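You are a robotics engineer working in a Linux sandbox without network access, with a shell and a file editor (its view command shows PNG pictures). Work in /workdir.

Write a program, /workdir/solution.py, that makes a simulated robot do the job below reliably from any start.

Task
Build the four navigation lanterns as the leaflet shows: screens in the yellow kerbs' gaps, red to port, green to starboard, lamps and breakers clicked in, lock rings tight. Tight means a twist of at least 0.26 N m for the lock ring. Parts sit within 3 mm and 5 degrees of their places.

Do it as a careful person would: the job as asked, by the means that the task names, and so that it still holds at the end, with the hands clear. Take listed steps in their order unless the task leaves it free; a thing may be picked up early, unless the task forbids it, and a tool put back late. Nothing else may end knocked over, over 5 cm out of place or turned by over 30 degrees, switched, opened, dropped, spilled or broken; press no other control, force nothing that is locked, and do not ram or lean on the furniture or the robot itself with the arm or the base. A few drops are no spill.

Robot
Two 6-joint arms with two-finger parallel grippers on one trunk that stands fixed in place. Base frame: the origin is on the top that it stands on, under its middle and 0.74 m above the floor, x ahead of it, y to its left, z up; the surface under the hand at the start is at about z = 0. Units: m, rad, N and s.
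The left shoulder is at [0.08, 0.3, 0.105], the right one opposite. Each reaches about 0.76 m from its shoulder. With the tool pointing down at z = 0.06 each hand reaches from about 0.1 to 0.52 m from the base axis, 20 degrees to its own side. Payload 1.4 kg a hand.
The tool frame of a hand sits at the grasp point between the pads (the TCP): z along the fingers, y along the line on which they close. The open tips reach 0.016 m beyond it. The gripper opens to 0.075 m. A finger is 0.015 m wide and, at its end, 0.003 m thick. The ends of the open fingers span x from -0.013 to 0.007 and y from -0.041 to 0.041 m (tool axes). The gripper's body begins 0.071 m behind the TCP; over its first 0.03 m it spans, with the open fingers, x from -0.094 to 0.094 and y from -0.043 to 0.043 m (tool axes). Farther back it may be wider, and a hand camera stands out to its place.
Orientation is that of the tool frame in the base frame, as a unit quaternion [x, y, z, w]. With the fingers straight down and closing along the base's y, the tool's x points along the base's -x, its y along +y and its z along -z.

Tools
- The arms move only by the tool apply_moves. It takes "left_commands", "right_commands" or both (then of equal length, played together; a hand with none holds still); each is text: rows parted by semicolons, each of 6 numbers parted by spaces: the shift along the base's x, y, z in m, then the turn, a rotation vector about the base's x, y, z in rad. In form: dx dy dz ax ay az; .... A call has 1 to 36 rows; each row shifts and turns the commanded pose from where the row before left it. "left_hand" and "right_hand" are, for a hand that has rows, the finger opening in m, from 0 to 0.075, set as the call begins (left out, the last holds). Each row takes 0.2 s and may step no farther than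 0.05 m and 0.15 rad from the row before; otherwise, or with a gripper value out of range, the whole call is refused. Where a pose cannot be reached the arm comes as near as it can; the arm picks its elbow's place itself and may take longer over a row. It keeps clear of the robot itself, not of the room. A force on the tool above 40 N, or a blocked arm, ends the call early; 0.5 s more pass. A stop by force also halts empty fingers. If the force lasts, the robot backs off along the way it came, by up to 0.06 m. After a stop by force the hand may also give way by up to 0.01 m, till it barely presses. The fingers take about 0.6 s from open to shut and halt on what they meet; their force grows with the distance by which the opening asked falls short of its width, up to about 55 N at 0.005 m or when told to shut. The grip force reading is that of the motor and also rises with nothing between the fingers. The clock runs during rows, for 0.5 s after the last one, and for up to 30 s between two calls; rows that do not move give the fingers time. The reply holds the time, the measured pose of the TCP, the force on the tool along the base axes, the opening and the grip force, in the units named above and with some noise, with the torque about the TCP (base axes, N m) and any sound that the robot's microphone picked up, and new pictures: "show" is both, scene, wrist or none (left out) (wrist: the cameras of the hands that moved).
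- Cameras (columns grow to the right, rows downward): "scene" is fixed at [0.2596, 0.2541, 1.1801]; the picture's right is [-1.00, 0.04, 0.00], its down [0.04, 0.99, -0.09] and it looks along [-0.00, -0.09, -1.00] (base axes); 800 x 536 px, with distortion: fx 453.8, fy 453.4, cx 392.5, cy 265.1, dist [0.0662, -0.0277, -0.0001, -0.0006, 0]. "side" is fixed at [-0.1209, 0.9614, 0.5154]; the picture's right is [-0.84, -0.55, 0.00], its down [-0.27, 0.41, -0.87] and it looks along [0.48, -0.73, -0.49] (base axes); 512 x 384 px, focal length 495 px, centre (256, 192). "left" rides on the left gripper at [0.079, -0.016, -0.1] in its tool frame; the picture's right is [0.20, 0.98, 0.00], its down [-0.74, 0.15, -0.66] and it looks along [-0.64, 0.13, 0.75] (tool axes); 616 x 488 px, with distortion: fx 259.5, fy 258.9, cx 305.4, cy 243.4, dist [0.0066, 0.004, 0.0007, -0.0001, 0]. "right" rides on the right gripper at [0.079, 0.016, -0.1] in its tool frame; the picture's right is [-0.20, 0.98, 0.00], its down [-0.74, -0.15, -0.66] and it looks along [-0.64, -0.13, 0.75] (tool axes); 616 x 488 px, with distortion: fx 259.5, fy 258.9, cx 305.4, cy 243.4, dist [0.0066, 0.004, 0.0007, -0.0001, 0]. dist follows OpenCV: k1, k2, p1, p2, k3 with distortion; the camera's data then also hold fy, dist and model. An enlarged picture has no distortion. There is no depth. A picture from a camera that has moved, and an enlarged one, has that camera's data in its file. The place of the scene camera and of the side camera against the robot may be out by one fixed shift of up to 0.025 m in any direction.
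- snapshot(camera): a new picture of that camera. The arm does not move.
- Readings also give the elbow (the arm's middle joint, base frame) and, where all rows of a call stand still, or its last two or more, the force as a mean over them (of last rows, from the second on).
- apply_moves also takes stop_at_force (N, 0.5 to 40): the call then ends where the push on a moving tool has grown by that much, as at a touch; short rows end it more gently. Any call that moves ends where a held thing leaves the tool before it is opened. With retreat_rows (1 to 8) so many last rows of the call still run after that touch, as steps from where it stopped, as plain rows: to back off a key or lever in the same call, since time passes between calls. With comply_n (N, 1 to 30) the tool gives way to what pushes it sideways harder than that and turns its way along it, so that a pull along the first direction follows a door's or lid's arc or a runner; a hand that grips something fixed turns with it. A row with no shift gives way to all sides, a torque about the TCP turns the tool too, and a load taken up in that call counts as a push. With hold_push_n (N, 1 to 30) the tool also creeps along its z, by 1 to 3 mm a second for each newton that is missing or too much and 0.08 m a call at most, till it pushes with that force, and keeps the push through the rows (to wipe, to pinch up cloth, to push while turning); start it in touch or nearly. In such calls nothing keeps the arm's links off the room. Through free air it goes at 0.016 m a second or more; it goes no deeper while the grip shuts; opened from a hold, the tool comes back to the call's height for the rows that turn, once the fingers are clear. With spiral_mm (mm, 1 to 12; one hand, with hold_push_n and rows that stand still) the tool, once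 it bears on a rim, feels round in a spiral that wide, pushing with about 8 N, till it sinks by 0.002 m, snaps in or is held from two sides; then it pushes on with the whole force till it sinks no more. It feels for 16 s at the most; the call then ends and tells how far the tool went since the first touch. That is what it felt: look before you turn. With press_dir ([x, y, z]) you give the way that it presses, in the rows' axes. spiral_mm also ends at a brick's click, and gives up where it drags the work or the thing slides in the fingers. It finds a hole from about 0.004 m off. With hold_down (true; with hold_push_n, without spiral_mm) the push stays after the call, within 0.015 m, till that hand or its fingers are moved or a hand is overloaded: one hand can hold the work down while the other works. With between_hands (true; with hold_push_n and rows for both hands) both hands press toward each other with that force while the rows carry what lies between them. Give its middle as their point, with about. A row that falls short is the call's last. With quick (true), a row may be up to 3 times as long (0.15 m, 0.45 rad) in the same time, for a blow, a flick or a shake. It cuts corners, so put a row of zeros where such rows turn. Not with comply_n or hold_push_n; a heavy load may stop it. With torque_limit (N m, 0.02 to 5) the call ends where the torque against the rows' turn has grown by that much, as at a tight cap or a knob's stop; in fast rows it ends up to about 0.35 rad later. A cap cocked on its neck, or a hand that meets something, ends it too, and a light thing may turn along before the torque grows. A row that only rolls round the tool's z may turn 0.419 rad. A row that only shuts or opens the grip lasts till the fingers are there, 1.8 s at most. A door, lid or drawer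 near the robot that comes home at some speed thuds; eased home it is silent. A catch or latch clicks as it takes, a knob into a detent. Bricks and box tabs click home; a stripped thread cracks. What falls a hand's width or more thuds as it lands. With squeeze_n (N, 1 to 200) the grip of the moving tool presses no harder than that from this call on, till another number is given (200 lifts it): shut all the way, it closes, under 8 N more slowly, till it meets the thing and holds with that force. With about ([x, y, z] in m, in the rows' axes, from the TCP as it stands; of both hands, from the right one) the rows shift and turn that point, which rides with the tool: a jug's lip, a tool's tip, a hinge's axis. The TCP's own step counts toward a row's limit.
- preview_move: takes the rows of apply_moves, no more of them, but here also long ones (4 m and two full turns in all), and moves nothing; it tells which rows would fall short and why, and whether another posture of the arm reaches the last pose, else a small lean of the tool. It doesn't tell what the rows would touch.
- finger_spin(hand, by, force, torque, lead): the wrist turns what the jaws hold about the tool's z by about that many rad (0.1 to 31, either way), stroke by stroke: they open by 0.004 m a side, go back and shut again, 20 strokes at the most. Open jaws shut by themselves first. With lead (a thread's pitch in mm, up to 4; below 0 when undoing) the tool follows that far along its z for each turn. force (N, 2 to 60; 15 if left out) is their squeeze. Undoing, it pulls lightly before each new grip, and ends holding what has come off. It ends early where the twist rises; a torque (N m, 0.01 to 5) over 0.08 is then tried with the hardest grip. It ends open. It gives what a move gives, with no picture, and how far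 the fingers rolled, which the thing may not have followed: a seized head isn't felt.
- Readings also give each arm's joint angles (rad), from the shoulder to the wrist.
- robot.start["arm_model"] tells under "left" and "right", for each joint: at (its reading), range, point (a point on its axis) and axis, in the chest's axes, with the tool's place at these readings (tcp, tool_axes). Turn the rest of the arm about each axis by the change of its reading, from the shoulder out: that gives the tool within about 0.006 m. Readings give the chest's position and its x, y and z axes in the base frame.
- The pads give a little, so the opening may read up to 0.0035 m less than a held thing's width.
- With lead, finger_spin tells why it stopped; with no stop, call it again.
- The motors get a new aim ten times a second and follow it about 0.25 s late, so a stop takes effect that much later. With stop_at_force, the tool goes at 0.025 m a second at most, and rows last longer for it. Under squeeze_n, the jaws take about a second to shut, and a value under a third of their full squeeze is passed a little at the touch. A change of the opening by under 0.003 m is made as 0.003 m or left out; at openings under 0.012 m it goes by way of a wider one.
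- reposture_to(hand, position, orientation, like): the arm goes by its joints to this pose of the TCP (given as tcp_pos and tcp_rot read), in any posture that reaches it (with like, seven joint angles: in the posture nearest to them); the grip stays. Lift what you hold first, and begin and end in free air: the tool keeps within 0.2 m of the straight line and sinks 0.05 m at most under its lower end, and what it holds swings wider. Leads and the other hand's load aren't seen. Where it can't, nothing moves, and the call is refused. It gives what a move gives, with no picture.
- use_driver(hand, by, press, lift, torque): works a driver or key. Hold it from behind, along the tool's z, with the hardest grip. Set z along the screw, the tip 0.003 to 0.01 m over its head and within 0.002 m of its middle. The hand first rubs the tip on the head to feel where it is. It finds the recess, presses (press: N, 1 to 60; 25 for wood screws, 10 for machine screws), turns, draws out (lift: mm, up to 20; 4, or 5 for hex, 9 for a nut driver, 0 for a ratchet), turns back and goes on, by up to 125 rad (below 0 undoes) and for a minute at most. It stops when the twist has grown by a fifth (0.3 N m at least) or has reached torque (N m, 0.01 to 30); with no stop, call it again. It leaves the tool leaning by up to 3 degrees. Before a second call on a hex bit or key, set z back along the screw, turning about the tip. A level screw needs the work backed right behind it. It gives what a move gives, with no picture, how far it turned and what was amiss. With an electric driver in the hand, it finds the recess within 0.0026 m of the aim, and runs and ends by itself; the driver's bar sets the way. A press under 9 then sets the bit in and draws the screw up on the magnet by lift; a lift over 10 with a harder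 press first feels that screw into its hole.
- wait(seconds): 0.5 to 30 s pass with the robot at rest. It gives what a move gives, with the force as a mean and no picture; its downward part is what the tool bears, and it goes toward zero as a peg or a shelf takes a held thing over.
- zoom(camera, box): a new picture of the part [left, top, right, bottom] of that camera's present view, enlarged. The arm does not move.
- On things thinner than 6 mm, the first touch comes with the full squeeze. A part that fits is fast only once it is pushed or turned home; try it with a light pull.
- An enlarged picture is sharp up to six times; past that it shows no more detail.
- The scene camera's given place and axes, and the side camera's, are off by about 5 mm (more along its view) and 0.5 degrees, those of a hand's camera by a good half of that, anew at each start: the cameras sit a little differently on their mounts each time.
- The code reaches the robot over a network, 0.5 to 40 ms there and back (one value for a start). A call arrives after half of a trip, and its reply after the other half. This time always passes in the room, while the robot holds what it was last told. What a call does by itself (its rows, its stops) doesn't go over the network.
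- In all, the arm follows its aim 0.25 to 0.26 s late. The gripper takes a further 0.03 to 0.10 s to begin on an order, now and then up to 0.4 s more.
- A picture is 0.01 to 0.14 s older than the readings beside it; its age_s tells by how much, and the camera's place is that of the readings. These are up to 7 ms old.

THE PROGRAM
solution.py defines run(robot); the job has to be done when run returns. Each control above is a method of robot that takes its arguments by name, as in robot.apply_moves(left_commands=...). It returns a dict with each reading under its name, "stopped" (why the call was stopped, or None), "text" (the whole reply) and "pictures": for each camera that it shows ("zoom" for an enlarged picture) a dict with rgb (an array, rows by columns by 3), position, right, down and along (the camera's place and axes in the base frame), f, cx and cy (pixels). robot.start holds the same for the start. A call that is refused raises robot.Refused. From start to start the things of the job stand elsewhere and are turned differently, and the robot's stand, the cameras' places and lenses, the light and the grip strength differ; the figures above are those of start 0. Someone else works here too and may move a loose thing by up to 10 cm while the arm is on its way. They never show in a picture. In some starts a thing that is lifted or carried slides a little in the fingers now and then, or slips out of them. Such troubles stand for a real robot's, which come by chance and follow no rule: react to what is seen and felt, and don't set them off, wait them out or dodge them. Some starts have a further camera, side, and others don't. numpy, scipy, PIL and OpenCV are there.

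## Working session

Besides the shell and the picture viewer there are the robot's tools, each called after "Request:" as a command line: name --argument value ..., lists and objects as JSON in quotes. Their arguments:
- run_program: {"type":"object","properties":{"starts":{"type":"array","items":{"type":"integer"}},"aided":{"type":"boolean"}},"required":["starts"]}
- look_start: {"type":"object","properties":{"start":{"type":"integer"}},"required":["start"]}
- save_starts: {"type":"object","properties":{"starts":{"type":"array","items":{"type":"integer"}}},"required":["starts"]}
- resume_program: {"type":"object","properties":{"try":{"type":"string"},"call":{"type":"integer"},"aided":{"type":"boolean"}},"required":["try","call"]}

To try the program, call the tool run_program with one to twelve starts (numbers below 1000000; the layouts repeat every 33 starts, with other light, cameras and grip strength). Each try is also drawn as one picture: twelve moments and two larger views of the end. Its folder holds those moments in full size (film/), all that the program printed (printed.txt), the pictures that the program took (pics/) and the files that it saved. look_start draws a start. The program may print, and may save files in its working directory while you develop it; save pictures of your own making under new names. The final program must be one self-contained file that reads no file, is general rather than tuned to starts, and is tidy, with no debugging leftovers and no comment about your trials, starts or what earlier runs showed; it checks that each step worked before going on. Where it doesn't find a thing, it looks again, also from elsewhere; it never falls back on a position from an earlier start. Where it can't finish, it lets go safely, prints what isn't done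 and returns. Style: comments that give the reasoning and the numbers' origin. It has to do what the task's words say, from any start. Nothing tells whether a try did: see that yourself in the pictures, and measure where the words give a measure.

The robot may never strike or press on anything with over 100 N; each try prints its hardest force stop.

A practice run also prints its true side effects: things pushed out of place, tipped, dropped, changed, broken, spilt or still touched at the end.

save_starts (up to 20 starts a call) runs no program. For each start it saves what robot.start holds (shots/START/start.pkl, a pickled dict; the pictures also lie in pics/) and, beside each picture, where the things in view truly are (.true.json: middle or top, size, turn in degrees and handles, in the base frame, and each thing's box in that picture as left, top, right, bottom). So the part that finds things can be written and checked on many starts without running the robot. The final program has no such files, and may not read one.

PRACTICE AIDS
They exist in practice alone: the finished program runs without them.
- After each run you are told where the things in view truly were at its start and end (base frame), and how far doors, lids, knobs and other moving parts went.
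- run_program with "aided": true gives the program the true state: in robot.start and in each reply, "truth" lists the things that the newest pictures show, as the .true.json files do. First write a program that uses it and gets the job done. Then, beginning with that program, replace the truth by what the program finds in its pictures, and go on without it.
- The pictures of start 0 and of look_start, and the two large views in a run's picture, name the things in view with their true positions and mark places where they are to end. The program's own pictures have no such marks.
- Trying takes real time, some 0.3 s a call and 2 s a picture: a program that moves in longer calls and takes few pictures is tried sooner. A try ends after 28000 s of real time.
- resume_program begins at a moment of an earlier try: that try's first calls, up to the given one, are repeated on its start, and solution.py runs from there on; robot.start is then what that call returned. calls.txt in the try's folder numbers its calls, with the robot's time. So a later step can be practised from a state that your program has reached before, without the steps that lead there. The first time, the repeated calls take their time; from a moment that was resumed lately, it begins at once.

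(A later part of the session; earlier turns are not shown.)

```bash
cd /workdir && wc -l src/*.py *.py && cat src/a_base.py src/b_vision.py
```

```text
   181 src/a_base.py
   275 src/b_vision.py
   126 src/c_models.py
   210 src/d_arm.py
   253 src/e_plan.py
    99 src/f_bench.py
   138 src/h_job.py
    32 ba.py
   101 barfit.py
     5 build.py
    44 common.py
    10 dev.py
    37 errm.py
    23 exp.py
    18 kin.py
    65 lib0.py
    14 montage.py
  1379 solution.py
    18 t1.py
    36 t2.py
    20 t3.py
     5 t4.py
    25 t5.py
    18 t6.py
    29 t7.py
     9 t8.py
    28 x0.py
    65 x1.py
  3263 total
"""Builds the four navigation lanterns in the leaflet's order: lamps, screens, lenses, lock rings, breakers.

The arms' readings are some millimetres and degrees off, and the fits leave under a millimetre of play. So every
pose comes from fitting a wire model to the edges in a picture: the scene camera finds the bar and the parts,
views of the bar calibrate each arm, and before each fit the hand's camera sees the held part and its seat together.

Poses are 4 x 4 matrices, in metres. The world frame is the base frame as the scene camera sees it, with z = 0 on
the bench.
"""
import itertools

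import cv2
import numpy as np
from scipy.optimize import least_squares
from scipy.spatial.transform import Rotation

MM = 1e-3
DEG = np.pi / 180
UP = np.array([0.0, 0.0, 1.0])


class Trouble(Exception):
    """A step did not work; the caller may look again and repeat it."""


class Stopped(Trouble):
    """A move ended early."""


# ------------------------------------------------------------------------------------------------------- poses

def shift(x=0.0, y=0.0, z=0.0):
    T = np.eye(4)
    T[:3, 3] = x, y, z
    return T


def turn(axis, angle):
    """A turn about the x (0), y (1) or z (2) axis; an array of angles gives an array of turns."""
    T = np.zeros(np.shape(angle) + (4, 4))
    i, j = (axis + 1) % 3, (axis + 2) % 3
    T[..., axis, axis] = T[..., 3, 3] = 1
    T[..., i, i] = T[..., j, j] = np.cos(angle)
    T[..., j, i] = np.sin(angle)
    T[..., i, j] = -T[..., j, i]
    return T


def pose_of(six):
    """The pose with a shift six[:3] and a rotation vector six[3:]."""
    T = shift(*six[:3])
    T[:3, :3] = cv2.Rodrigues(np.array(six[3:], float))[0]
    return T


def six_of(T):
    return np.r_[T[:3, 3], Rotation.from_matrix(T[:3, :3]).as_rotvec()]


def inv(T):
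    return np.linalg.inv(T)


def carry(T, points):
    """Points given in the frame T, in the outer frame; an array of frames carries them once each."""
    points = np.asarray(points)
    return points @ np.swapaxes(T[..., :3, :3], -1, -2) + (T[..., None, :3, 3] if points.ndim > 1 else T[..., :3, 3])


def step_between(A, B):
    """Shift and rotation vector, along the outer axes, that take pose A to pose B."""
    return np.r_[B[:3, 3] - A[:3, 3], Rotation.from_matrix(B[:3, :3] @ A[:3, :3].T).as_rotvec()]


def stepped(T, six):
    S = pose_of(np.r_[0, 0, 0, six[3:]]) @ T
    S[..., :3, 3] = T[..., :3, 3] + six[:3]
    return S


def raised(T, height):
    return shift(z=height) @ T


def line_between(A, B, pace):
    """Poses from A (left out) to B, `pace` metres apart; a turn counts by its arc 0.15 m from the axis."""
    step = step_between(A, B)
    count = 1 + int(max(np.linalg.norm(step[:3]), 0.15 * np.linalg.norm(step[3:])) / pace)
    return [stepped(A, step * (k + 1) / count) for k in range(count)]


def unit(v):
    return v / np.maximum(np.linalg.norm(v, axis=-1, keepdims=True), 1e-12)


def wrap(angle):
    return (angle + np.pi) % (2 * np.pi) - np.pi


def heading_of(v):
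    return np.arctan2(v[..., 1], v[..., 0])


def lean_of(T):
    """The angle between a pose's z axis and the vertical."""
    return np.arccos(np.clip(T[..., 2, 2], -1, 1))


# -------------------------------------------------------------------------------------------------- kinematics
# Both arms are the same chain (lengths and limits from robot.start["arm_model"]): yaw, three parallel pitch
# joints, a sideways tilt and a roll. The TCP lies 44 mm beside the roll axis. All functions also take arrays.

FOOT = {'left': np.array([0.06, 0.3, 0.0]), 'right': np.array([0.06, -0.3, 0.0])}
SHOULDER_OUT, SHOULDER_UP = 0.02, 0.105
UPPER_ARM, FOREARM, FOREARM_BEND, WRIST_LINK = 0.264, np.hypot(0.245, 0.06), np.arctan2(0.06, 0.245), 0.074
WRIST_IN_TOOL = np.array([-0.044, 0.0, -0.1662])
JOINT_LOW = np.array([-2.58, -1.535, 0.035, -1.535, -1.535, -2.059])
JOINT_HIGH = np.array([2.58, 2.059, 3.054, 1.535, 1.535, 2.059])
DOWN = np.diag([-1.0, 1.0, -1.0, 1.0])


def pitch_of(q):
    return q[..., 1:4].sum(axis=-1) - np.pi


def link_points(q):
    """Shoulder, elbow, wrist pitch joint and wrist centre, from the arm's foot."""
    upper, fore, pitch = q[..., 1], q[..., 1] + q[..., 2] - np.pi / 2 - FOREARM_BEND, pitch_of(q)
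    out = np.stack([SHOULDER_OUT + 0 * upper, UPPER_ARM * np.sin(upper), FOREARM * np.cos(fore),
                    -WRIST_LINK * np.sin(pitch)], axis=-1).cumsum(axis=-1)
    up = np.stack([SHOULDER_UP + 0 * upper, UPPER_ARM * np.cos(upper), -FOREARM * np.sin(fore),
                   -WRIST_LINK * np.cos(pitch)], axis=-1).cumsum(axis=-1)
    return np.stack([out * np.cos(q[..., :1]), out * np.sin(q[..., :1]), up], axis=-1)


def forward(q):
    """The tool's pose from the arm's foot."""
    T = turn(2, q[..., 0]) @ turn(1, pitch_of(q)) @ turn(0, q[..., 4]) @ turn(2, q[..., 5]) @ DOWN
    T[..., :3, 3] = link_points(q)[..., 3, :] - T[..., :3, :3] @ WRIST_IN_TOOL
    return T


def arm_plane_joints(out, up, pitch):
    """The three pitch joints, elbow up, for a wrist centre at (out, up); NaN where the arm is too short."""
    out, up = out - SHOULDER_OUT + WRIST_LINK * np.sin(pitch), up - SHOULDER_UP + WRIST_LINK * np.cos(pitch)
    span = np.hypot(out, up)
    span = np.where((span > 0.03) & (span < UPPER_ARM + FOREARM), span, np.nan)
    shoulder = np.arctan2(out, up) - np.arccos((UPPER_ARM ** 2 + span ** 2 - FOREARM ** 2) / (2 * UPPER_ARM * span))
    elbow = np.pi + FOREARM_BEND - np.arccos((UPPER_ARM ** 2 + FOREARM ** 2 - span ** 2) / (2 * UPPER_ARM * FOREARM))
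    return shoulder, elbow, pitch + np.pi - shoulder - elbow


def inverse(T):
    """The joint angles for a tool pose from the arm's foot."""
    wrist = carry(T, WRIST_IN_TOOL)
    yaw = heading_of(wrist)
    M = turn(2, -yaw) @ T @ DOWN
    pitch, roll = np.arctan2(M[..., 0, 2], M[..., 2, 2]), np.arctan2(M[..., 1, 0], M[..., 1, 1])
    in_plane = arm_plane_joints(np.hypot(wrist[..., 0], wrist[..., 1]), wrist[..., 2], pitch)
    return np.stack([yaw, *in_plane, -np.arcsin(np.clip(M[..., 1, 2], -1, 1)), roll], axis=-1)


def slack_of(q):
    """How far (rad) a posture is from the nearest joint limit and from a stretched elbow; below 0 if beyond."""
    slack = np.minimum(q - JOINT_LOW, JOINT_HIGH - q).min(axis=-1)
    return np.nan_to_num(np.minimum(slack, (q[..., 2] - FOREARM_BEND - 0.3) / 3), nan=-1.0)


def sag_levers(q):
    """How far (m, level) the weight beyond each joint hangs out from it; the links sag in proportion."""
    in_plane = q * [0, 1, 1, 1, 1, 1]
    shoulder, elbow, knuckle, _ = np.moveaxis(link_points(in_plane)[..., 0], -1, 0)
    out, aside, _ = np.moveaxis(carry(forward(in_plane), [-0.035, 0.0, -0.11]), -1, 0)
    return np.stack([0 * out, knuckle - shoulder, out - elbow, out - knuckle, -aside * np.cos(pitch_of(q)), 0 * out],
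                    axis=-1)


def joint_distance(a, b):
    """A measure (rad) of how far the tool turns and travels between two postures."""
    change = b - a
    return max(np.linalg.norm([change[0], change[1:4].sum(), change[4], change[5]]), 1.5 * np.abs(change[:3]).max())

# -------------------------------------------------------------------------------------------------- wire models

def segment(a, b, spacing):
    a, b = np.array(a, float), np.array(b, float)
    count = max(2, int(np.linalg.norm(b - a) / spacing))
    share = (np.arange(count)[:, None] + 1) / (count + 1)
    return a + (b - a) * share, np.tile(unit(b - a), (count, 1))


def arc(radius, z, spacing, first=0.0, last=2 * np.pi):
    count = max(3, int(radius * (last - first) / spacing))
    a = first + (last - first) * (np.arange(count) + 0.5) / count
    return np.c_[radius * np.cos(a), radius * np.sin(a), np.full(count, z)], np.c_[-np.sin(a), np.cos(a), 0 * a]


def rectangle(x0, x1, y0, y1, z, spacing):
    corners = [(x0, y0, z), (x1, y0, z), (x1, y1, z), (x0, y1, z)]
    return joined([segment(corners[i], corners[(i + 1) % 4], spacing) for i in range(4)])


def joined(edges):
    return tuple(np.concatenate(column) for column in zip(*edges))


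class Tube:
    """A tube round the z axis (sizes in mm), or the piece of one within `half` degrees of the x axis."""

    def __init__(self, inner, outer, bottom, top, half=180.0, rims='bt'):
        self.inner, self.outer, self.bottom, self.top = inner * MM, outer * MM, bottom * MM, top * MM
        self.half, self.rims = half * DEG, rims

    def contains(self, P, margin):
        r = np.hypot(P[..., 0], P[..., 1])
        inside = (r < self.outer + margin) & (P[..., 2] > self.bottom - margin) & (P[..., 2] < self.top + margin)
        if self.inner:
            inside &= r > self.inner - margin
        if self.half < np.pi:
            inside &= np.abs(np.arctan2(P[..., 1], P[..., 0])) < self.half + margin / self.outer
        return inside

    def edges(self, eye, spacing):
        radii = [self.outer, self.inner] if self.inner else [self.outer]
        heights = [z for z, rim in ((self.bottom, 'b'), (self.top, 't')) if rim in self.rims]
        found = [arc(r, z, spacing, -self.half, self.half) for r in radii for z in heights]
        uprights = []
        if np.hypot(eye[0], eye[1]) > self.outer:
            spread = np.arccos(self.outer / np.hypot(eye[0], eye[1]))
            uprights = [(self.outer, a) for a in wrap(heading_of(eye) + np.array([-spread, spread]))
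                        if abs(a) <= self.half]
        if self.half < np.pi:
            uprights += list(itertools.product(radii, (-self.half, self.half)))
            for a, z in itertools.product((-self.half, self.half), heights):
                found.append(segment(*[(r * np.cos(a), r * np.sin(a), z) for r in radii], spacing))
        for r, a in uprights:
            found.append(segment(*[(r * np.cos(a), r * np.sin(a), z) for z in (self.bottom, self.top)], spacing))
        return found

    def hull(self):
        return np.vstack([arc(self.outer, z, self.outer / 3, -self.half, self.half)[0]
                          for z in (self.bottom, self.top)])


class Block:
    """A box centred on the z axis (sizes in mm)."""

    def __init__(self, depth, width, bottom, top, drawn=True):
        self.x, self.y, self.bottom, self.top = depth / 2 * MM, width / 2 * MM, bottom * MM, top * MM
        self.drawn = drawn

    def contains(self, P, margin):
        return ((np.abs(P[..., 0]) < self.x + margin) & (np.abs(P[..., 1]) < self.y + margin)
                & (P[..., 2] > self.bottom - margin) & (P[..., 2] < self.top + margin))

    def edges(self, eye, spacing):
        if not self.drawn:
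            return []
        found = [rectangle(-self.x, self.x, -self.y, self.y, z, spacing) for z in (self.bottom, self.top)]
        return found + [segment((x, y, self.bottom), (x, y, self.top), spacing)
                        for x in (-self.x, self.x) for y in (-self.y, self.y)]

    def hull(self):
        return np.array(list(itertools.product((-self.x, self.x), (-self.y, self.y), (self.bottom, self.top))))


def sight_lines(P, eye, reach):
    """Points along the lines of sight from P toward the eye, closest together near P."""
    steps = np.linspace(0.15, 1, 24) ** 2 * reach
    return P[:, None] + unit(eye - P)[:, None] * steps[None, :, None]


class Shape:
    """A rigid thing made of tubes and blocks. Its origin is the middle of its underside, z is its axis."""

    def __init__(self, *solids):
        self.solids = solids
        self.hull = np.vstack([solid.hull() for solid in solids])
        self.height = self.hull[:, 2].max()
        self.middle = (self.hull.min(axis=0) + self.hull.max(axis=0)) / 2
        self.radius = np.hypot(self.hull[:, 0], self.hull[:, 1]).max()

    def contains(self, P, margin):
        return np.any([solid.contains(P, margin) for solid in self.solids], axis=0)

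    def wires(self, eye):
        """Points and tangents of the edges seen from `eye`, and the colour step across them (None: any)."""
        P, T = joined([edge for solid in self.solids for edge in solid.edges(eye, 1.6 * MM)])
        seen = ~self.contains(sight_lines(P, eye, 0.06), -0.15 * MM).any(axis=1)
        return P[seen], T[seen], None


# ----------------------------------------------------------------------------------------------------- pictures

class View:
    """One picture with its camera's pose (x right, y down, z along the view)."""

    def __init__(self, picture):
        self.rgb = np.asarray(picture['rgb'])
        self.size = np.array(self.rgb.shape[1::-1])
        self.pose = shift(*picture['position'])
        axes = np.array([picture['right'], picture['down'], picture['along']]).T
        self.pose[:3, :3] = Rotation.from_matrix(axes).as_matrix()
        self.focal = np.array([picture['f'], picture.get('fy') or picture['f']])
        self.centre = np.array([picture['cx'], picture['cy']]) - 0.5  # cx, cy count from the picture's corner
        self.dist = picture.get('dist')
        self.covered = np.zeros(self.rgb.shape[:2], np.uint8)
        self._smooth = {}

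    def project(self, P):
        C = (np.asarray(P) - self.pose[:3, 3]) @ self.pose[:3, :3]
        depth = np.maximum(C[..., 2], 1e-3)
        x, y = np.clip(C[..., 0] / depth, -50, 50), np.clip(C[..., 1] / depth, -50, 50)
        if self.dist is not None:
            k1, k2, p1, p2, k3 = self.dist
            r2 = np.minimum(x * x + y * y, 2.5)  # the polynomial holds only as far out as the picture's corners
            gain = 1 + r2 * (k1 + r2 * (k2 + r2 * k3))
            x, y = (x * gain + 2 * p1 * x * y + p2 * (r2 + 2 * x * x),
                    y * gain + 2 * p2 * x * y + p1 * (r2 + 2 * y * y))
        return np.stack([x, y], axis=-1) * self.focal + self.centre

    def shows(self, pixels, border=3):
        inside = ((pixels > border) & (pixels < self.size - 1 - border)).all(axis=-1)
        at = np.clip(np.round(pixels), 0, self.size - 1).astype(int)
        return inside & (self.covered[at[..., 1], at[..., 0]] == 0)

    def cover(self, points, margin=2):
        """Marks the outline of a convex thing as hiding whatever lies behind it."""
        outline = cv2.convexHull(np.round(self.project(points)).astype(np.int32))
        cv2.fillConvexPoly(self.covered, outline, 1)
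        cv2.polylines(self.covered, [outline], True, 1, 2 * margin)

    def smooth(self, blur):
        if blur not in self._smooth:
            self._smooth[blur] = cv2.GaussianBlur(self.rgb.astype(np.float32), (0, 0), blur)
        return self._smooth[blur]

    def sample(self, pixels, blur=1.0):
        """Colours at a two-dimensional array of pixel places."""
        pixels = pixels.astype(np.float32)
        return cv2.remap(self.smooth(blur), pixels[..., 0], pixels[..., 1], cv2.INTER_LINEAR,
                         borderMode=cv2.BORDER_REPLICATE)

    def scale_at(self, point):
        """Pixels to the metre at a point."""
        return self.focal[0] / max((point - self.pose[:3, 3]) @ self.pose[:3, 2], 0.02)


def outline_in(view, shape, T, hidden=None):
    """A shape's visible edge points: in its own frame, as pixels, their normals in the picture, colour steps."""
    P, tangents, steps = shape.wires(carry(inv(T), view.pose[:3, 3]))
    W = carry(T, P)
    pixels = view.project(W)
    along = unit(view.project(carry(T, P + 1e-4 * tangents)) - pixels)
    keep = view.shows(pixels)
    if hidden is not None and keep.any():
        keep[keep] = ~hidden(sight_lines(W[keep], view.pose[:3, 3], 0.09)).any(axis=1)
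    return P[keep], pixels[keep], np.c_[along[:, 1], -along[:, 0]][keep], None if steps is None else steps[keep]


def edge_strength(change, steps):
    """How strongly a colour change looks like the edge; rows of `change` belong to rows of `steps`."""
    if steps is None:
        return np.linalg.norm(change, axis=-1)
    return (change * steps[:, None]).sum(axis=-1)


def nearest_edges(view, pixels, normals, steps, reach):
    """For each point, how far along its normal the best edge lies (pixels) and how strong that is."""
    offsets = np.arange(-np.ceil(reach) - 1, np.ceil(reach) + 1.1, 0.5)
    colours = view.sample(pixels[:, None] + normals[:, None] * offsets[None, :, None], 1.0)
    strength = edge_strength(colours[:, 2:] - colours[:, :-2], steps)
    before, here, after = strength[:, :-2], strength[:, 1:-1], strength[:, 2:]
    offsets = offsets[2:-2]
    # A weak edge where the model expects one counts for as much as a strong one at the end of the search.
    merit = np.where((here >= before) & (here >= after), np.maximum(here, 0), 0) ** 0.5 / (1 + (offsets / reach) ** 2)
    best = merit.argmax(axis=1)
    row = np.arange(len(pixels))
    a, b, c = before[row, best], here[row, best], after[row, best]
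    found = merit[row, best] > 0
    return offsets[best] + found * 0.25 * (a - c) / np.minimum(a - 2 * b + c, -1e-6), np.where(found, b, 0)


class Fit:
    """A fitted pose, the share of the model's edges found in the pictures, and how well each axis is known."""

    def __init__(self, pose, support, count=0, information=None):
        self.pose, self.support, self.count, self.information = pose, support, count, information


def fit_pose(views, shape, start, frame, sigma, reaches, hidden=None, expected=None):
    """Moves a shape from `start` until its edges lie on the pictures' edges.

    The pose is expected within `sigma` (three shifts, three turns, along and about the axes of `frame`) of
    `expected`. `reaches` are the search distances of the successive passes in metres at the shape.
    """
    expected = start if expected is None else expected
    local = inv(frame) @ expected
    x = six_of(inv(frame) @ start @ inv(local))
    stiffness = np.diag(np.asarray(sigma, float) ** -2)
    support, count, information = 0.0, 0, np.zeros((6, 6))
    for reach in reaches:
        T = frame @ pose_of(x) @ local
        rows, gaps, weights, widths = [], [], [], []
        for view in views:
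            P, pixels, normals, steps = outline_in(view, shape, T, hidden)
            if len(P) < 5:
                continue
            W = carry(T, P)
            span = float(np.clip(reach * view.scale_at(np.median(W, axis=0)), 2.0, 40.0))
            gap, strength = nearest_edges(view, pixels, normals, steps, span)
            moves = [frame @ pose_of(x + 1e-5 * axis) @ local for axis in np.eye(6)]
            rows.append(np.array([((view.project(carry(M, P)) - pixels) * normals).sum(axis=1) / 1e-5
                                  for M in moves]).T)
            gaps.append(gap)
            weights.append(np.clip((strength - 1.5) / 5, 0, 1))  # grain alone gives steps of about 1.5 grey levels
            widths.append(np.full(len(P), max(span / 4, 0.5)))
        if not rows:
            return Fit(T, 0.0, 0, information)
        J, gap, weight, width = (np.concatenate(column) for column in (rows, gaps, weights, widths))
        dx = np.zeros(6)
        for _ in range(6):
            # Neighbouring points err alike, so each counts as if it were good to 1.5 pixels only.
            w = weight / (1 + ((gap - J @ dx) / width) ** 2) / 1.5 ** 2
            information = J.T * w @ J
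            dx = np.linalg.solve(information + stiffness, J.T * w @ gap - stiffness @ x)
        x = x + dx
        count = len(gap)
        support = float(np.mean(np.minimum(2 * weight, 1) * (np.abs(gap - J @ dx) < 1.2)))
    return Fit(frame @ pose_of(x) @ local, support, count, information)


def best_shift(view, shape, T, reach, hidden=None):
    """Slides a shape's outline over the picture by up to `reach` (m); gives the best score and pixel shift."""
    P, pixels, normals, steps = outline_in(view, shape, T, hidden)
    if len(P) < 10:
        return 0.0, np.zeros(2)
    span = reach * view.scale_at(np.median(carry(T, P), axis=0))
    stride = float(np.clip(np.round(span / 10), 1, 3))
    pick = np.linspace(0, len(P) - 1, min(len(P), 160)).astype(int)
    pixels, normals, steps = pixels[pick], normals[pick], None if steps is None else steps[pick]
    line = np.arange(-int(span / stride), int(span / stride) + 1) * stride
    slides = np.array([s for s in itertools.product(line, line) if np.hypot(*s) <= span + 1])
    at = pixels[:, None] + slides[None]
    across = normals[:, None] * stride
    strength = edge_strength(view.sample(at + across, stride) - view.sample(at - across, stride), steps)
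    score = (strength / (np.abs(strength) + 15)).mean(axis=0)  # saturates, so that many edges beat a few bright ones
    return float(score.max()), slides[score.argmax()]


def slid(view, T, pixels, point, level=True):
    """The pose T shifted so that `point` moves by `pixels` in the picture: level, or else square to the view."""
    axes = np.eye(3)[:2] if level else view.pose[:3, :2].T
    J = np.array([view.project(point + 1e-3 * axis) - view.project(point) for axis in axes]).T / 1e-3
    return shift(*(np.linalg.solve(J, pixels) @ axes)) @ T
```

```bash
cd /workdir && cat src/c_models.py src/d_arm.py
```

```text
# ------------------------------------------------------------------------------------------- the bar and its parts
# Sizes in mm, measured with these same edge fits from many sides. The bar's frame lies on the bench midway between
# the lanterns: x points away from the labels, y toward port.

BOARD_TOP, FOOT_TOP, NECK_TOP, COLLAR_TOP, HOLDER_TOP = 18 * MM, 25.7 * MM, 35.8 * MM, 41.2 * MM, 29.9 * MM
BOARD = (-89 * MM, 39 * MM, -184 * MM, 184 * MM)
STATION_Y = np.array([135, 45, -45, -135]) * MM  # port, masthead, stern, starboard
HOLDER_X = -56 * MM
# Each yellow kerb's middle and half width; a screen stands opposite, with 4 degrees of play at either end.
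KERBS = np.array([(56.25, 52.1), (0, 108.2), (180, 63.2), (-56.25, 52.1)]) * DEG

LAMP = Shape(Tube(0, 7.3, 0, 16, rims='b'), Tube(0, 8.75, 16, 40.5), Tube(0, 7.4, 40.5, 42, rims='t'))
WIDE_SCREEN = Shape(Tube(13, 17, 0, 36, half=123.5))
MEDIUM_SCREEN = Shape(Tube(13, 17, 0, 36, half=112.3))
NARROW_SCREEN = Shape(Tube(13, 17, 0, 36, half=67.2))
LENS = Shape(Tube(0, 24, 0, 2.8), Tube(0, 21, 2.8, 48, rims='t'), Tube(0, 19, 48, 50, rims='t'))
RING = Shape(Tube(26.3, 28.6, 0, 10.8, rims='b'), Tube(21.7, 28.6, 10.8, 14, rims='t'))
BREAKER = Shape(Block(3, 15, 0, 10, drawn=False), Block(7.8, 19.8, 10, 34))


class Bar:
    """The bar's edges, each with the colour step from outside to inside, and the parts that stand on it."""

    PALE, YELLOW, BLACK = np.array([0, 0.6, 0.8]), np.array([0.45, 0.35, -0.82]), np.array([-0.9, 0.1, 0.4])
    BRIGHT, BROWN = np.full(3, 0.577), np.array([0, -0.8, -0.6])
    ANY, FAR, NEAR = 0, 1, -1  # a top rim is an outline only on its far side, a bottom rim on its near side

    def __init__(self):
        edges = [(rectangle(*BOARD, BOARD_TOP, 8 * MM), self.BROWN, self.FAR)]
        for y, (middle, half) in zip(STATION_Y, KERBS):
            holder = (HOLDER_X - 9 * MM, HOLDER_X + 9 * MM, -15 * MM, 15 * MM)
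            kerb = (middle - half, middle + half)
            for (P, T), step, side in (
                    (rectangle(-85.5 * MM, -70.4 * MM, -42 * MM, 42 * MM, BOARD_TOP, 3.5 * MM), self.PALE, self.ANY),
                    (arc(29.9 * MM, BOARD_TOP, 4 * MM), self.PALE, self.NEAR),
                    (arc(29.9 * MM, FOOT_TOP, 4 * MM), self.PALE, self.FAR),
                    (arc(24.5 * MM, NECK_TOP, 5 * MM), self.BRIGHT, self.ANY),
                    (arc(8.25 * MM, COLLAR_TOP, 2.5 * MM), -self.BRIGHT, self.ANY),
                    (arc(12 * MM, COLLAR_TOP, 2.5 * MM, *kerb), -self.YELLOW, self.ANY),
                    (arc(17 * MM, COLLAR_TOP, 2.5 * MM, *kerb), self.YELLOW, self.FAR),
                    (rectangle(*holder, HOLDER_TOP, 3 * MM), self.BLACK, self.FAR),
                    (rectangle(*holder, BOARD_TOP, 3 * MM), self.BLACK, self.NEAR)):
                edges.append(((P + [0, y, 0], T), step, side))
        self.points, self.tangents = joined([edge for edge, _, _ in edges])
        self.steps = np.concatenate([np.tile(step, (len(edge[0]), 1)) for edge, step, _ in edges])
        self.sides = np.concatenate([np.full(len(edge[0]), side) for edge, _, side in edges])
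        self.lantern = Shape(Tube(0, 29.9, 0, FOOT_TOP / MM), Tube(0, 24.5, 0, NECK_TOP / MM),
                             Tube(8.25, 12, 0, COLLAR_TOP / MM))
        self.holder = Block(18, 30, 0, HOLDER_TOP / MM)

    def contains(self, P, margin):
        """Whether points lie in a lantern's base or a breaker's holder."""
        nearest = STATION_Y[np.clip(np.round((STATION_Y[0] - P[..., 1]) / 0.09), 0, 3).astype(int)]
        Q = P - nearest[..., None] * [0, 1, 0]
        return self.lantern.contains(Q, margin) | self.holder.contains(Q - [HOLDER_X, 0, 0], margin)

    def wires(self, eye):
        outward = np.c_[self.tangents[:, 1], -self.tangents[:, 0], np.zeros(len(self.points))]
        facing = (outward * unit(eye - self.points)).sum(axis=1)
        seen = (self.sides == self.ANY) | (self.sides * facing < -0.05)
        seen[seen] = ~self.contains(sight_lines(self.points[seen], eye, 0.04), -0.5 * MM).any(axis=1)
        return self.points[seen], self.tangents[seen], self.steps[seen]


# ---------------------------------------------------------------------------------------------------- the hand
# In the tool's frame. A finger is a wedge: its front edge runs straight at x = 7 mm, its tip is a 10 mm flat at
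# z = 16 mm, and its back slopes up to the slide. Rows: z, x of the back, thickness (mm).

FINGER = np.array([(16, -3, 3), (-10, -22, 7), (-35, -44, 18), (-52, -75, 25), (-57, -94, 25), (-75, -94, 25)]) * MM
FINGER_FRONT = 7 * MM
PAD = np.array([2.0, 0.0, 12.0]) * MM  # the fingers toe in a little, so they grip here, close to the tips
FULLY_OPEN = 0.075
SLIDE = np.array(list(itertools.product((-0.094, 0.01), (-0.043, 0.043), (-0.09, -0.062))))
CAMERA_CUBE = np.array([0.081, 0.0, -0.102])


def finger_pieces(opening):
    """The fingers and the slide as convex pieces, each given by its corners."""
    pieces = [SLIDE]
    for side, k in itertools.product((-1, 1), range(len(FINGER) - 1)):
        pieces.append(np.array([(x, side * (opening / 2 + y), z) for z, back, thick in FINGER[k:k + 2]
                                for x, y in ((FINGER_FRONT, 0), (FINGER_FRONT, thick), (back, 0), (back, thick / 2))]))
    return pieces


def in_fingers(P, opening, margin):
    """Whether points (tool frame) lie in a finger."""
    z, out = P[..., 2], np.abs(P[..., 1]) - opening / 2
    back, thick = (np.interp(-z, -FINGER[:, 0], FINGER[:, k]) for k in (1, 2))
    return ((z < FINGER[0, 0] + margin) & (P[..., 0] < FINGER_FRONT + margin) & (P[..., 0] > back - margin)
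            & (out > -margin) & (out < thick + margin))


def hand_balls(side):
    """Balls that outline the shut hand: x, y, z, radius, and how far each moves in y as the opening grows."""
    balls = []
    for z in np.array([16, 8, 0, -10, -22, -35, -45, -57]) * MM:
        back, thick = (np.interp(-z, -FINGER[:, 0], FINGER[:, k]) for k in (1, 2))
        for sign, x in itertools.product((-1, 1), np.linspace(back, FINGER_FRONT, 2 + int(-back / 0.02))):
            balls += [(x, 0, z, 0, sign / 2), (x, sign * thick, z, 0, sign / 2)]
    balls += [(x, y, -0.07, 0.01, 0) for x in np.linspace(-0.086, 0.002, 5) for y in (-0.035, -0.012, 0.012, 0.035)]
    balls += [(-0.044, 0, -0.11, 0.04, 0), (*WRIST_IN_TOOL, 0.06, 0)]
    camera = CAMERA_CUBE + [0, -0.016 if side == 'left' else 0.016, 0]
    balls += [(*(camera * [share, share, 1] - [0, 0, 0.008]), 0.008, 0) for share in (0.2, 0.45, 0.7)]
    balls = np.array(balls + [(*camera, 0.02, 0)])
    balls[:, 3] += 0.03 * np.linalg.norm(balls[:, :3] - PAD, axis=1)  # the outline is less sure far from the pads
    return balls


HAND_BALLS = {side: hand_balls(side) for side in FOOT}


class OpenFingertips:
    """The outline of the fully open fingers' ends, dark against whatever lies behind them."""

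    def __init__(self):
        outline = np.array([(7, 51.9, -28), (7, 44.3, -10), (7, 40.3, 15.6), (7, 37.5, 16), (-3, 37.5, 15.2),
                            (-16, 38.6, -2)]) * MM
        one = joined([segment(a, b, (0.3 if i == 2 else 1.5) * MM)
                      for i, (a, b) in enumerate(zip(outline, outline[1:]))])
        self.points, self.tangents = joined([one, (one[0] * [1, -1, 1], one[1] * [-1, 1, -1])])

    def wires(self, eye):
        return self.points, self.tangents, np.tile(-Bar.BRIGHT, (len(self.points), 1))


# ---------------------------------------------------------------------------------------------------- the arms

class Rig:
    """The robot and its latest readings."""

    def __init__(self, robot):
        self.robot, self.readings = robot, dict(robot.start)

    def call(self, control, **arguments):
        reply = getattr(self.robot, control)(**arguments)
        self.readings.update(reply)
        return reply

    def picture(self, camera, box=None):
        if box is None:
            return View(self.call('snapshot', camera=camera)['pictures'][camera])
        return View(self.call('zoom', camera=camera, box=[int(round(edge)) for edge in box])['pictures']['zoom'])


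def zoom_box(view, points, least):
    """A box of the picture's own proportions round some points, at least 1/`least` of the picture wide."""
    pixels = view.project(points)
    low, high = pixels.min(axis=0), pixels.max(axis=0)
    size = view.size * np.clip(((high - low) / view.size).max() * 1.25, 1 / least, 1)
    corner = np.clip((low + high - size) / 2, 0, view.size - size)
    return np.r_[corner, corner + size]


class Arm:
    """One arm with a model of how its readings err. Poses handed in and out are true poses in the world."""

    # The model: joint offsets, sag (rad a metre of lever), the foot's pose, the camera's pose about the fingertips.
    OFFSETS, SAG, STAND, CAMERA = slice(0, 6), slice(6, 12), slice(12, 18), slice(18, 24)
    USUAL = np.r_[np.zeros(6), 0, 0.04, 0.03, 0.15, 0.15, 0, np.zeros(12)]
    SPREAD = np.r_[np.array([1, 1.5, 1.5, 3, 2, 2]) * DEG, 1e-4, 0.02, 0.03, 0.06, 0.06, 1e-4,
                   [15 * MM] * 3, 0.4 * DEG, 0.4 * DEG, 1 * DEG, [0.3 * MM] * 3, [0.4 * DEG] * 3]
    TIPS = shift(z=0.016)
    ROW_SHIFT, ROW_TURN = 0.045, 0.14  # a little under what one row may step

    def __init__(self, rig, side):
        self.rig, self.side = rig, side
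        self.errors = self.USUAL.copy()
        self.sightings = []  # read joint angles, and the camera's true pose at them
        self.rest = np.zeros(6)  # what the latest sighting adds to the model, till the arm travels on
        self.take_reading()
        self.aim = self.reading  # the commanded pose
        self.lead = np.zeros(6)  # how far the joints' aims have to lie beyond their goals, against friction
        self.opening = FULLY_OPEN
        self.held = None  # a Hold
        self.whole_view = View(rig.readings['pictures'][side])
        self.given_mount = inv(shift(*FOOT[side]) @ self.aim) @ self.whole_view.pose
        self.mount = self.given_mount

    def read(self, name):
        return self.rig.readings[f'{self.side}_{name}']

    def take_reading(self):
        """Notes the tool's pose from the arm's foot, as the motors tell it."""
        self.reading = shift(*(self.read('tcp_pos') - FOOT[self.side]))
        self.reading[:3, :3] = Rotation.from_quat(self.read('tcp_rot')).as_matrix()

    def joints(self):
        return inverse(self.reading)

    def stand(self, errors=None):
        return shift(*FOOT[self.side]) @ pose_of((self.errors if errors is None else errors)[self.STAND])

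    def tool_at(self, q, errors=None):
        errors = self.errors if errors is None else errors
        return self.stand(errors) @ forward(q + errors[self.OFFSETS] + errors[self.SAG] * sag_levers(q))

    def camera_in_tool(self, errors=None):
        errors = self.errors if errors is None else errors
        return self.TIPS @ pose_of(errors[self.CAMERA]) @ inv(self.TIPS) @ self.mount

    def tool(self):
        return stepped(self.tool_at(self.joints()), self.rest)

    def joints_for(self, T):
        """The readings at which the tool truly has the pose T; NaN if the arm is too short."""
        true = inverse(inv(self.stand()) @ stepped(T, -self.rest))
        q = true - self.errors[self.OFFSETS]
        for _ in range(2):
            q = true - self.errors[self.OFFSETS] - self.errors[self.SAG] * sag_levers(q)
        return q

    # ---- looking

    def look(self, points=None, most=4.0):
        """A picture from the hand: the whole view, or up to `most` times enlarged round some points."""
        box = None
        if points is not None:
            self.whole_view.pose = self.tool() @ self.camera_in_tool()
            box = zoom_box(self.whole_view, points, most)
        view = self.rig.picture(self.side, box)
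        self.reading = shift(*-FOOT[self.side]) @ view.pose @ inv(self.given_mount)  # the arm may have crept on
        view.joints = self.joints()
        view.opening = self.read('gripper_width')
        self.place_view(view)
        return view

    def place_view(self, view):
        view.tool = stepped(self.tool_at(view.joints), self.rest)
        view.pose = view.tool @ self.camera_in_tool()

    def cover_hand(self, view, with_load=True):
        for piece in finger_pieces(view.opening):
            view.cover(carry(view.tool, piece), 3)
        if self.held and with_load:
            view.cover(carry(view.tool @ self.held.pose, self.held.shape.hull), 5)

    def find_fingertips(self, views):
        """Corrects the camera's place on the hand from pictures of the open fingers."""
        tips = OpenFingertips()
        for view in views:
            view.pose, view.covered = self.mount, np.zeros_like(view.covered)
        _, pixels = max((best_shift(view, tips, np.eye(4), 9 * MM) for view in views), key=lambda found: found[0])
        fit = fit_pose(views, tips, slid(views[0], np.eye(4), pixels, PAD, level=False), self.TIPS,
                       [5 * MM] * 3 + [0.2 * DEG] * 3, np.array([3, 2, 1, 0.5, 0.5]) * MM, expected=np.eye(4))
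        if fit.support > 0.45:
            self.mount = inv(fit.pose) @ self.mount
        return fit.support > 0.45

    def learn(self, view, camera):
        """Refits the model with the camera's true pose at a picture."""
        self.sightings.append((view.joints, camera))
        ahead = shift(z=0.15)  # the bar is about this far from the camera; there the fits are good to 0.4 mm
        scale = np.r_[[0.4 * MM] * 3, [0.2 * DEG] * 3]

        def misfit(x):
            errors = self.USUAL + x * self.SPREAD
            eye = self.camera_in_tool(errors) @ ahead
            return np.concatenate([step_between(self.tool_at(q, errors) @ eye, seen @ ahead) / scale
                                   for q, seen in self.sightings] + [x])

        x = least_squares(misfit, (self.errors - self.USUAL) / self.SPREAD, loss='soft_l1', f_scale=2, max_nfev=8).x
        self.errors = self.USUAL + x * self.SPREAD
        self.take_sighting(view, camera)

    def take_sighting(self, view, camera):
        self.rest = step_between(self.tool_at(view.joints), camera @ inv(self.camera_in_tool()))
        self.place_view(view)

    # ---- moving

    def send(self, aims, pause=0, opening=None, **options):
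        """Commands a path of poses, then `pause` rows at rest. Gives the replies' text."""
        rows, text = [], ''
        for aim in aims:
            step = step_between(self.aim, aim)
            count = 1 + int(max(np.linalg.norm(step[:3]) / self.ROW_SHIFT, np.linalg.norm(step[3:]) / self.ROW_TURN))
            rows += [step / count] * count
            self.aim = aim
        rows += [np.zeros(6)] * pause
        if opening is not None:
            self.opening = options[f'{self.side}_hand'] = float(np.clip(opening, 0, FULLY_OPEN))
        for first in range(0, len(rows), 36):
            options[f'{self.side}_commands'] = ';'.join(' '.join(f'{value:.6f}' for value in row)
                                                        for row in rows[first:first + 36])
            reply = self.rig.call('apply_moves', **options)
            text += reply['text']
            self.take_reading()
            if reply['stopped'] or 'out of reach' in reply['text']:
                self.aim, self.lead = self.reading, np.zeros(6)
                raise Stopped(f'the {self.side} arm stopped: {reply["stopped"] or "out of reach"}')
        return text

    def aim_for(self, T):
        q = self.joints_for(T)
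        if np.isnan(q).any():
            raise Trouble(f'the {self.side} arm does not reach that far')
        return forward(np.clip(q + self.lead, JOINT_LOW - 0.02, JOINT_HIGH + 0.02))

    def follow(self, poses, **options):
        """One row, or more if it is far, to each pose."""
        return self.send([self.aim_for(T) for T in poses], **options)

    def swing(self, goals, **options):
        """Goes straight in the joints' space through some sets of joint angles."""
        self.rest, self.lead = np.zeros(6), np.zeros(6)
        path = [inverse(self.aim)]
        for goal in goals:
            path += list(np.linspace(path[-1], goal, 2 + int(joint_distance(path[-1], goal) / 0.13))[1:])
        return self.send([forward(q) for q in path[1:]], **options)

    def settle(self, T, tolerance, tries=4):
        """Brings the tool to T in spite of friction and play, by always creeping up to it from the same side.

        That side is above, so the pitch joints lag just as they will on the way down from here.
        """
        q = self.joints_for(T)
        if np.isnan(q).any():
            raise Trouble(f'the {self.side} arm does not reach that far')
        run_up = 2 * (q - self.joints_for(raised(T, -2.5 * MM))) + np.array([0.6, 0, 0, 0, 0.7, 1.0]) * DEG
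        if not self.lead.any():
            self.lead = -0.2 * DEG * np.clip(run_up / (0.5 * DEG), -1, 1)  # friction holds a joint back by 0.2 degrees
        for _ in range(tries):
            self.send([forward(np.clip(q + self.lead + share * run_up, JOINT_LOW, JOINT_HIGH))
                       for share in (1, 1, 0.7, 0.45, 0.25, 0.1, 0, 0)])
            miss = step_between(self.tool(), T)
            if DEBUG: print('      settle', s6(miss), self.lead / DEG)
            if np.hypot(*miss[:2]) < tolerance and abs(miss[2]) < 2 * tolerance:
                break
            self.lead = np.clip(self.lead + 0.8 * (q - self.joints()), -1.5 * DEG, 1.5 * DEG)

    def set_fingers(self, opening, squeeze=None):
        options = {} if squeeze is None else {'squeeze_n': squeeze}
        self.send([], pause=3, opening=opening, **options)
        return self.read('gripper_width')
```

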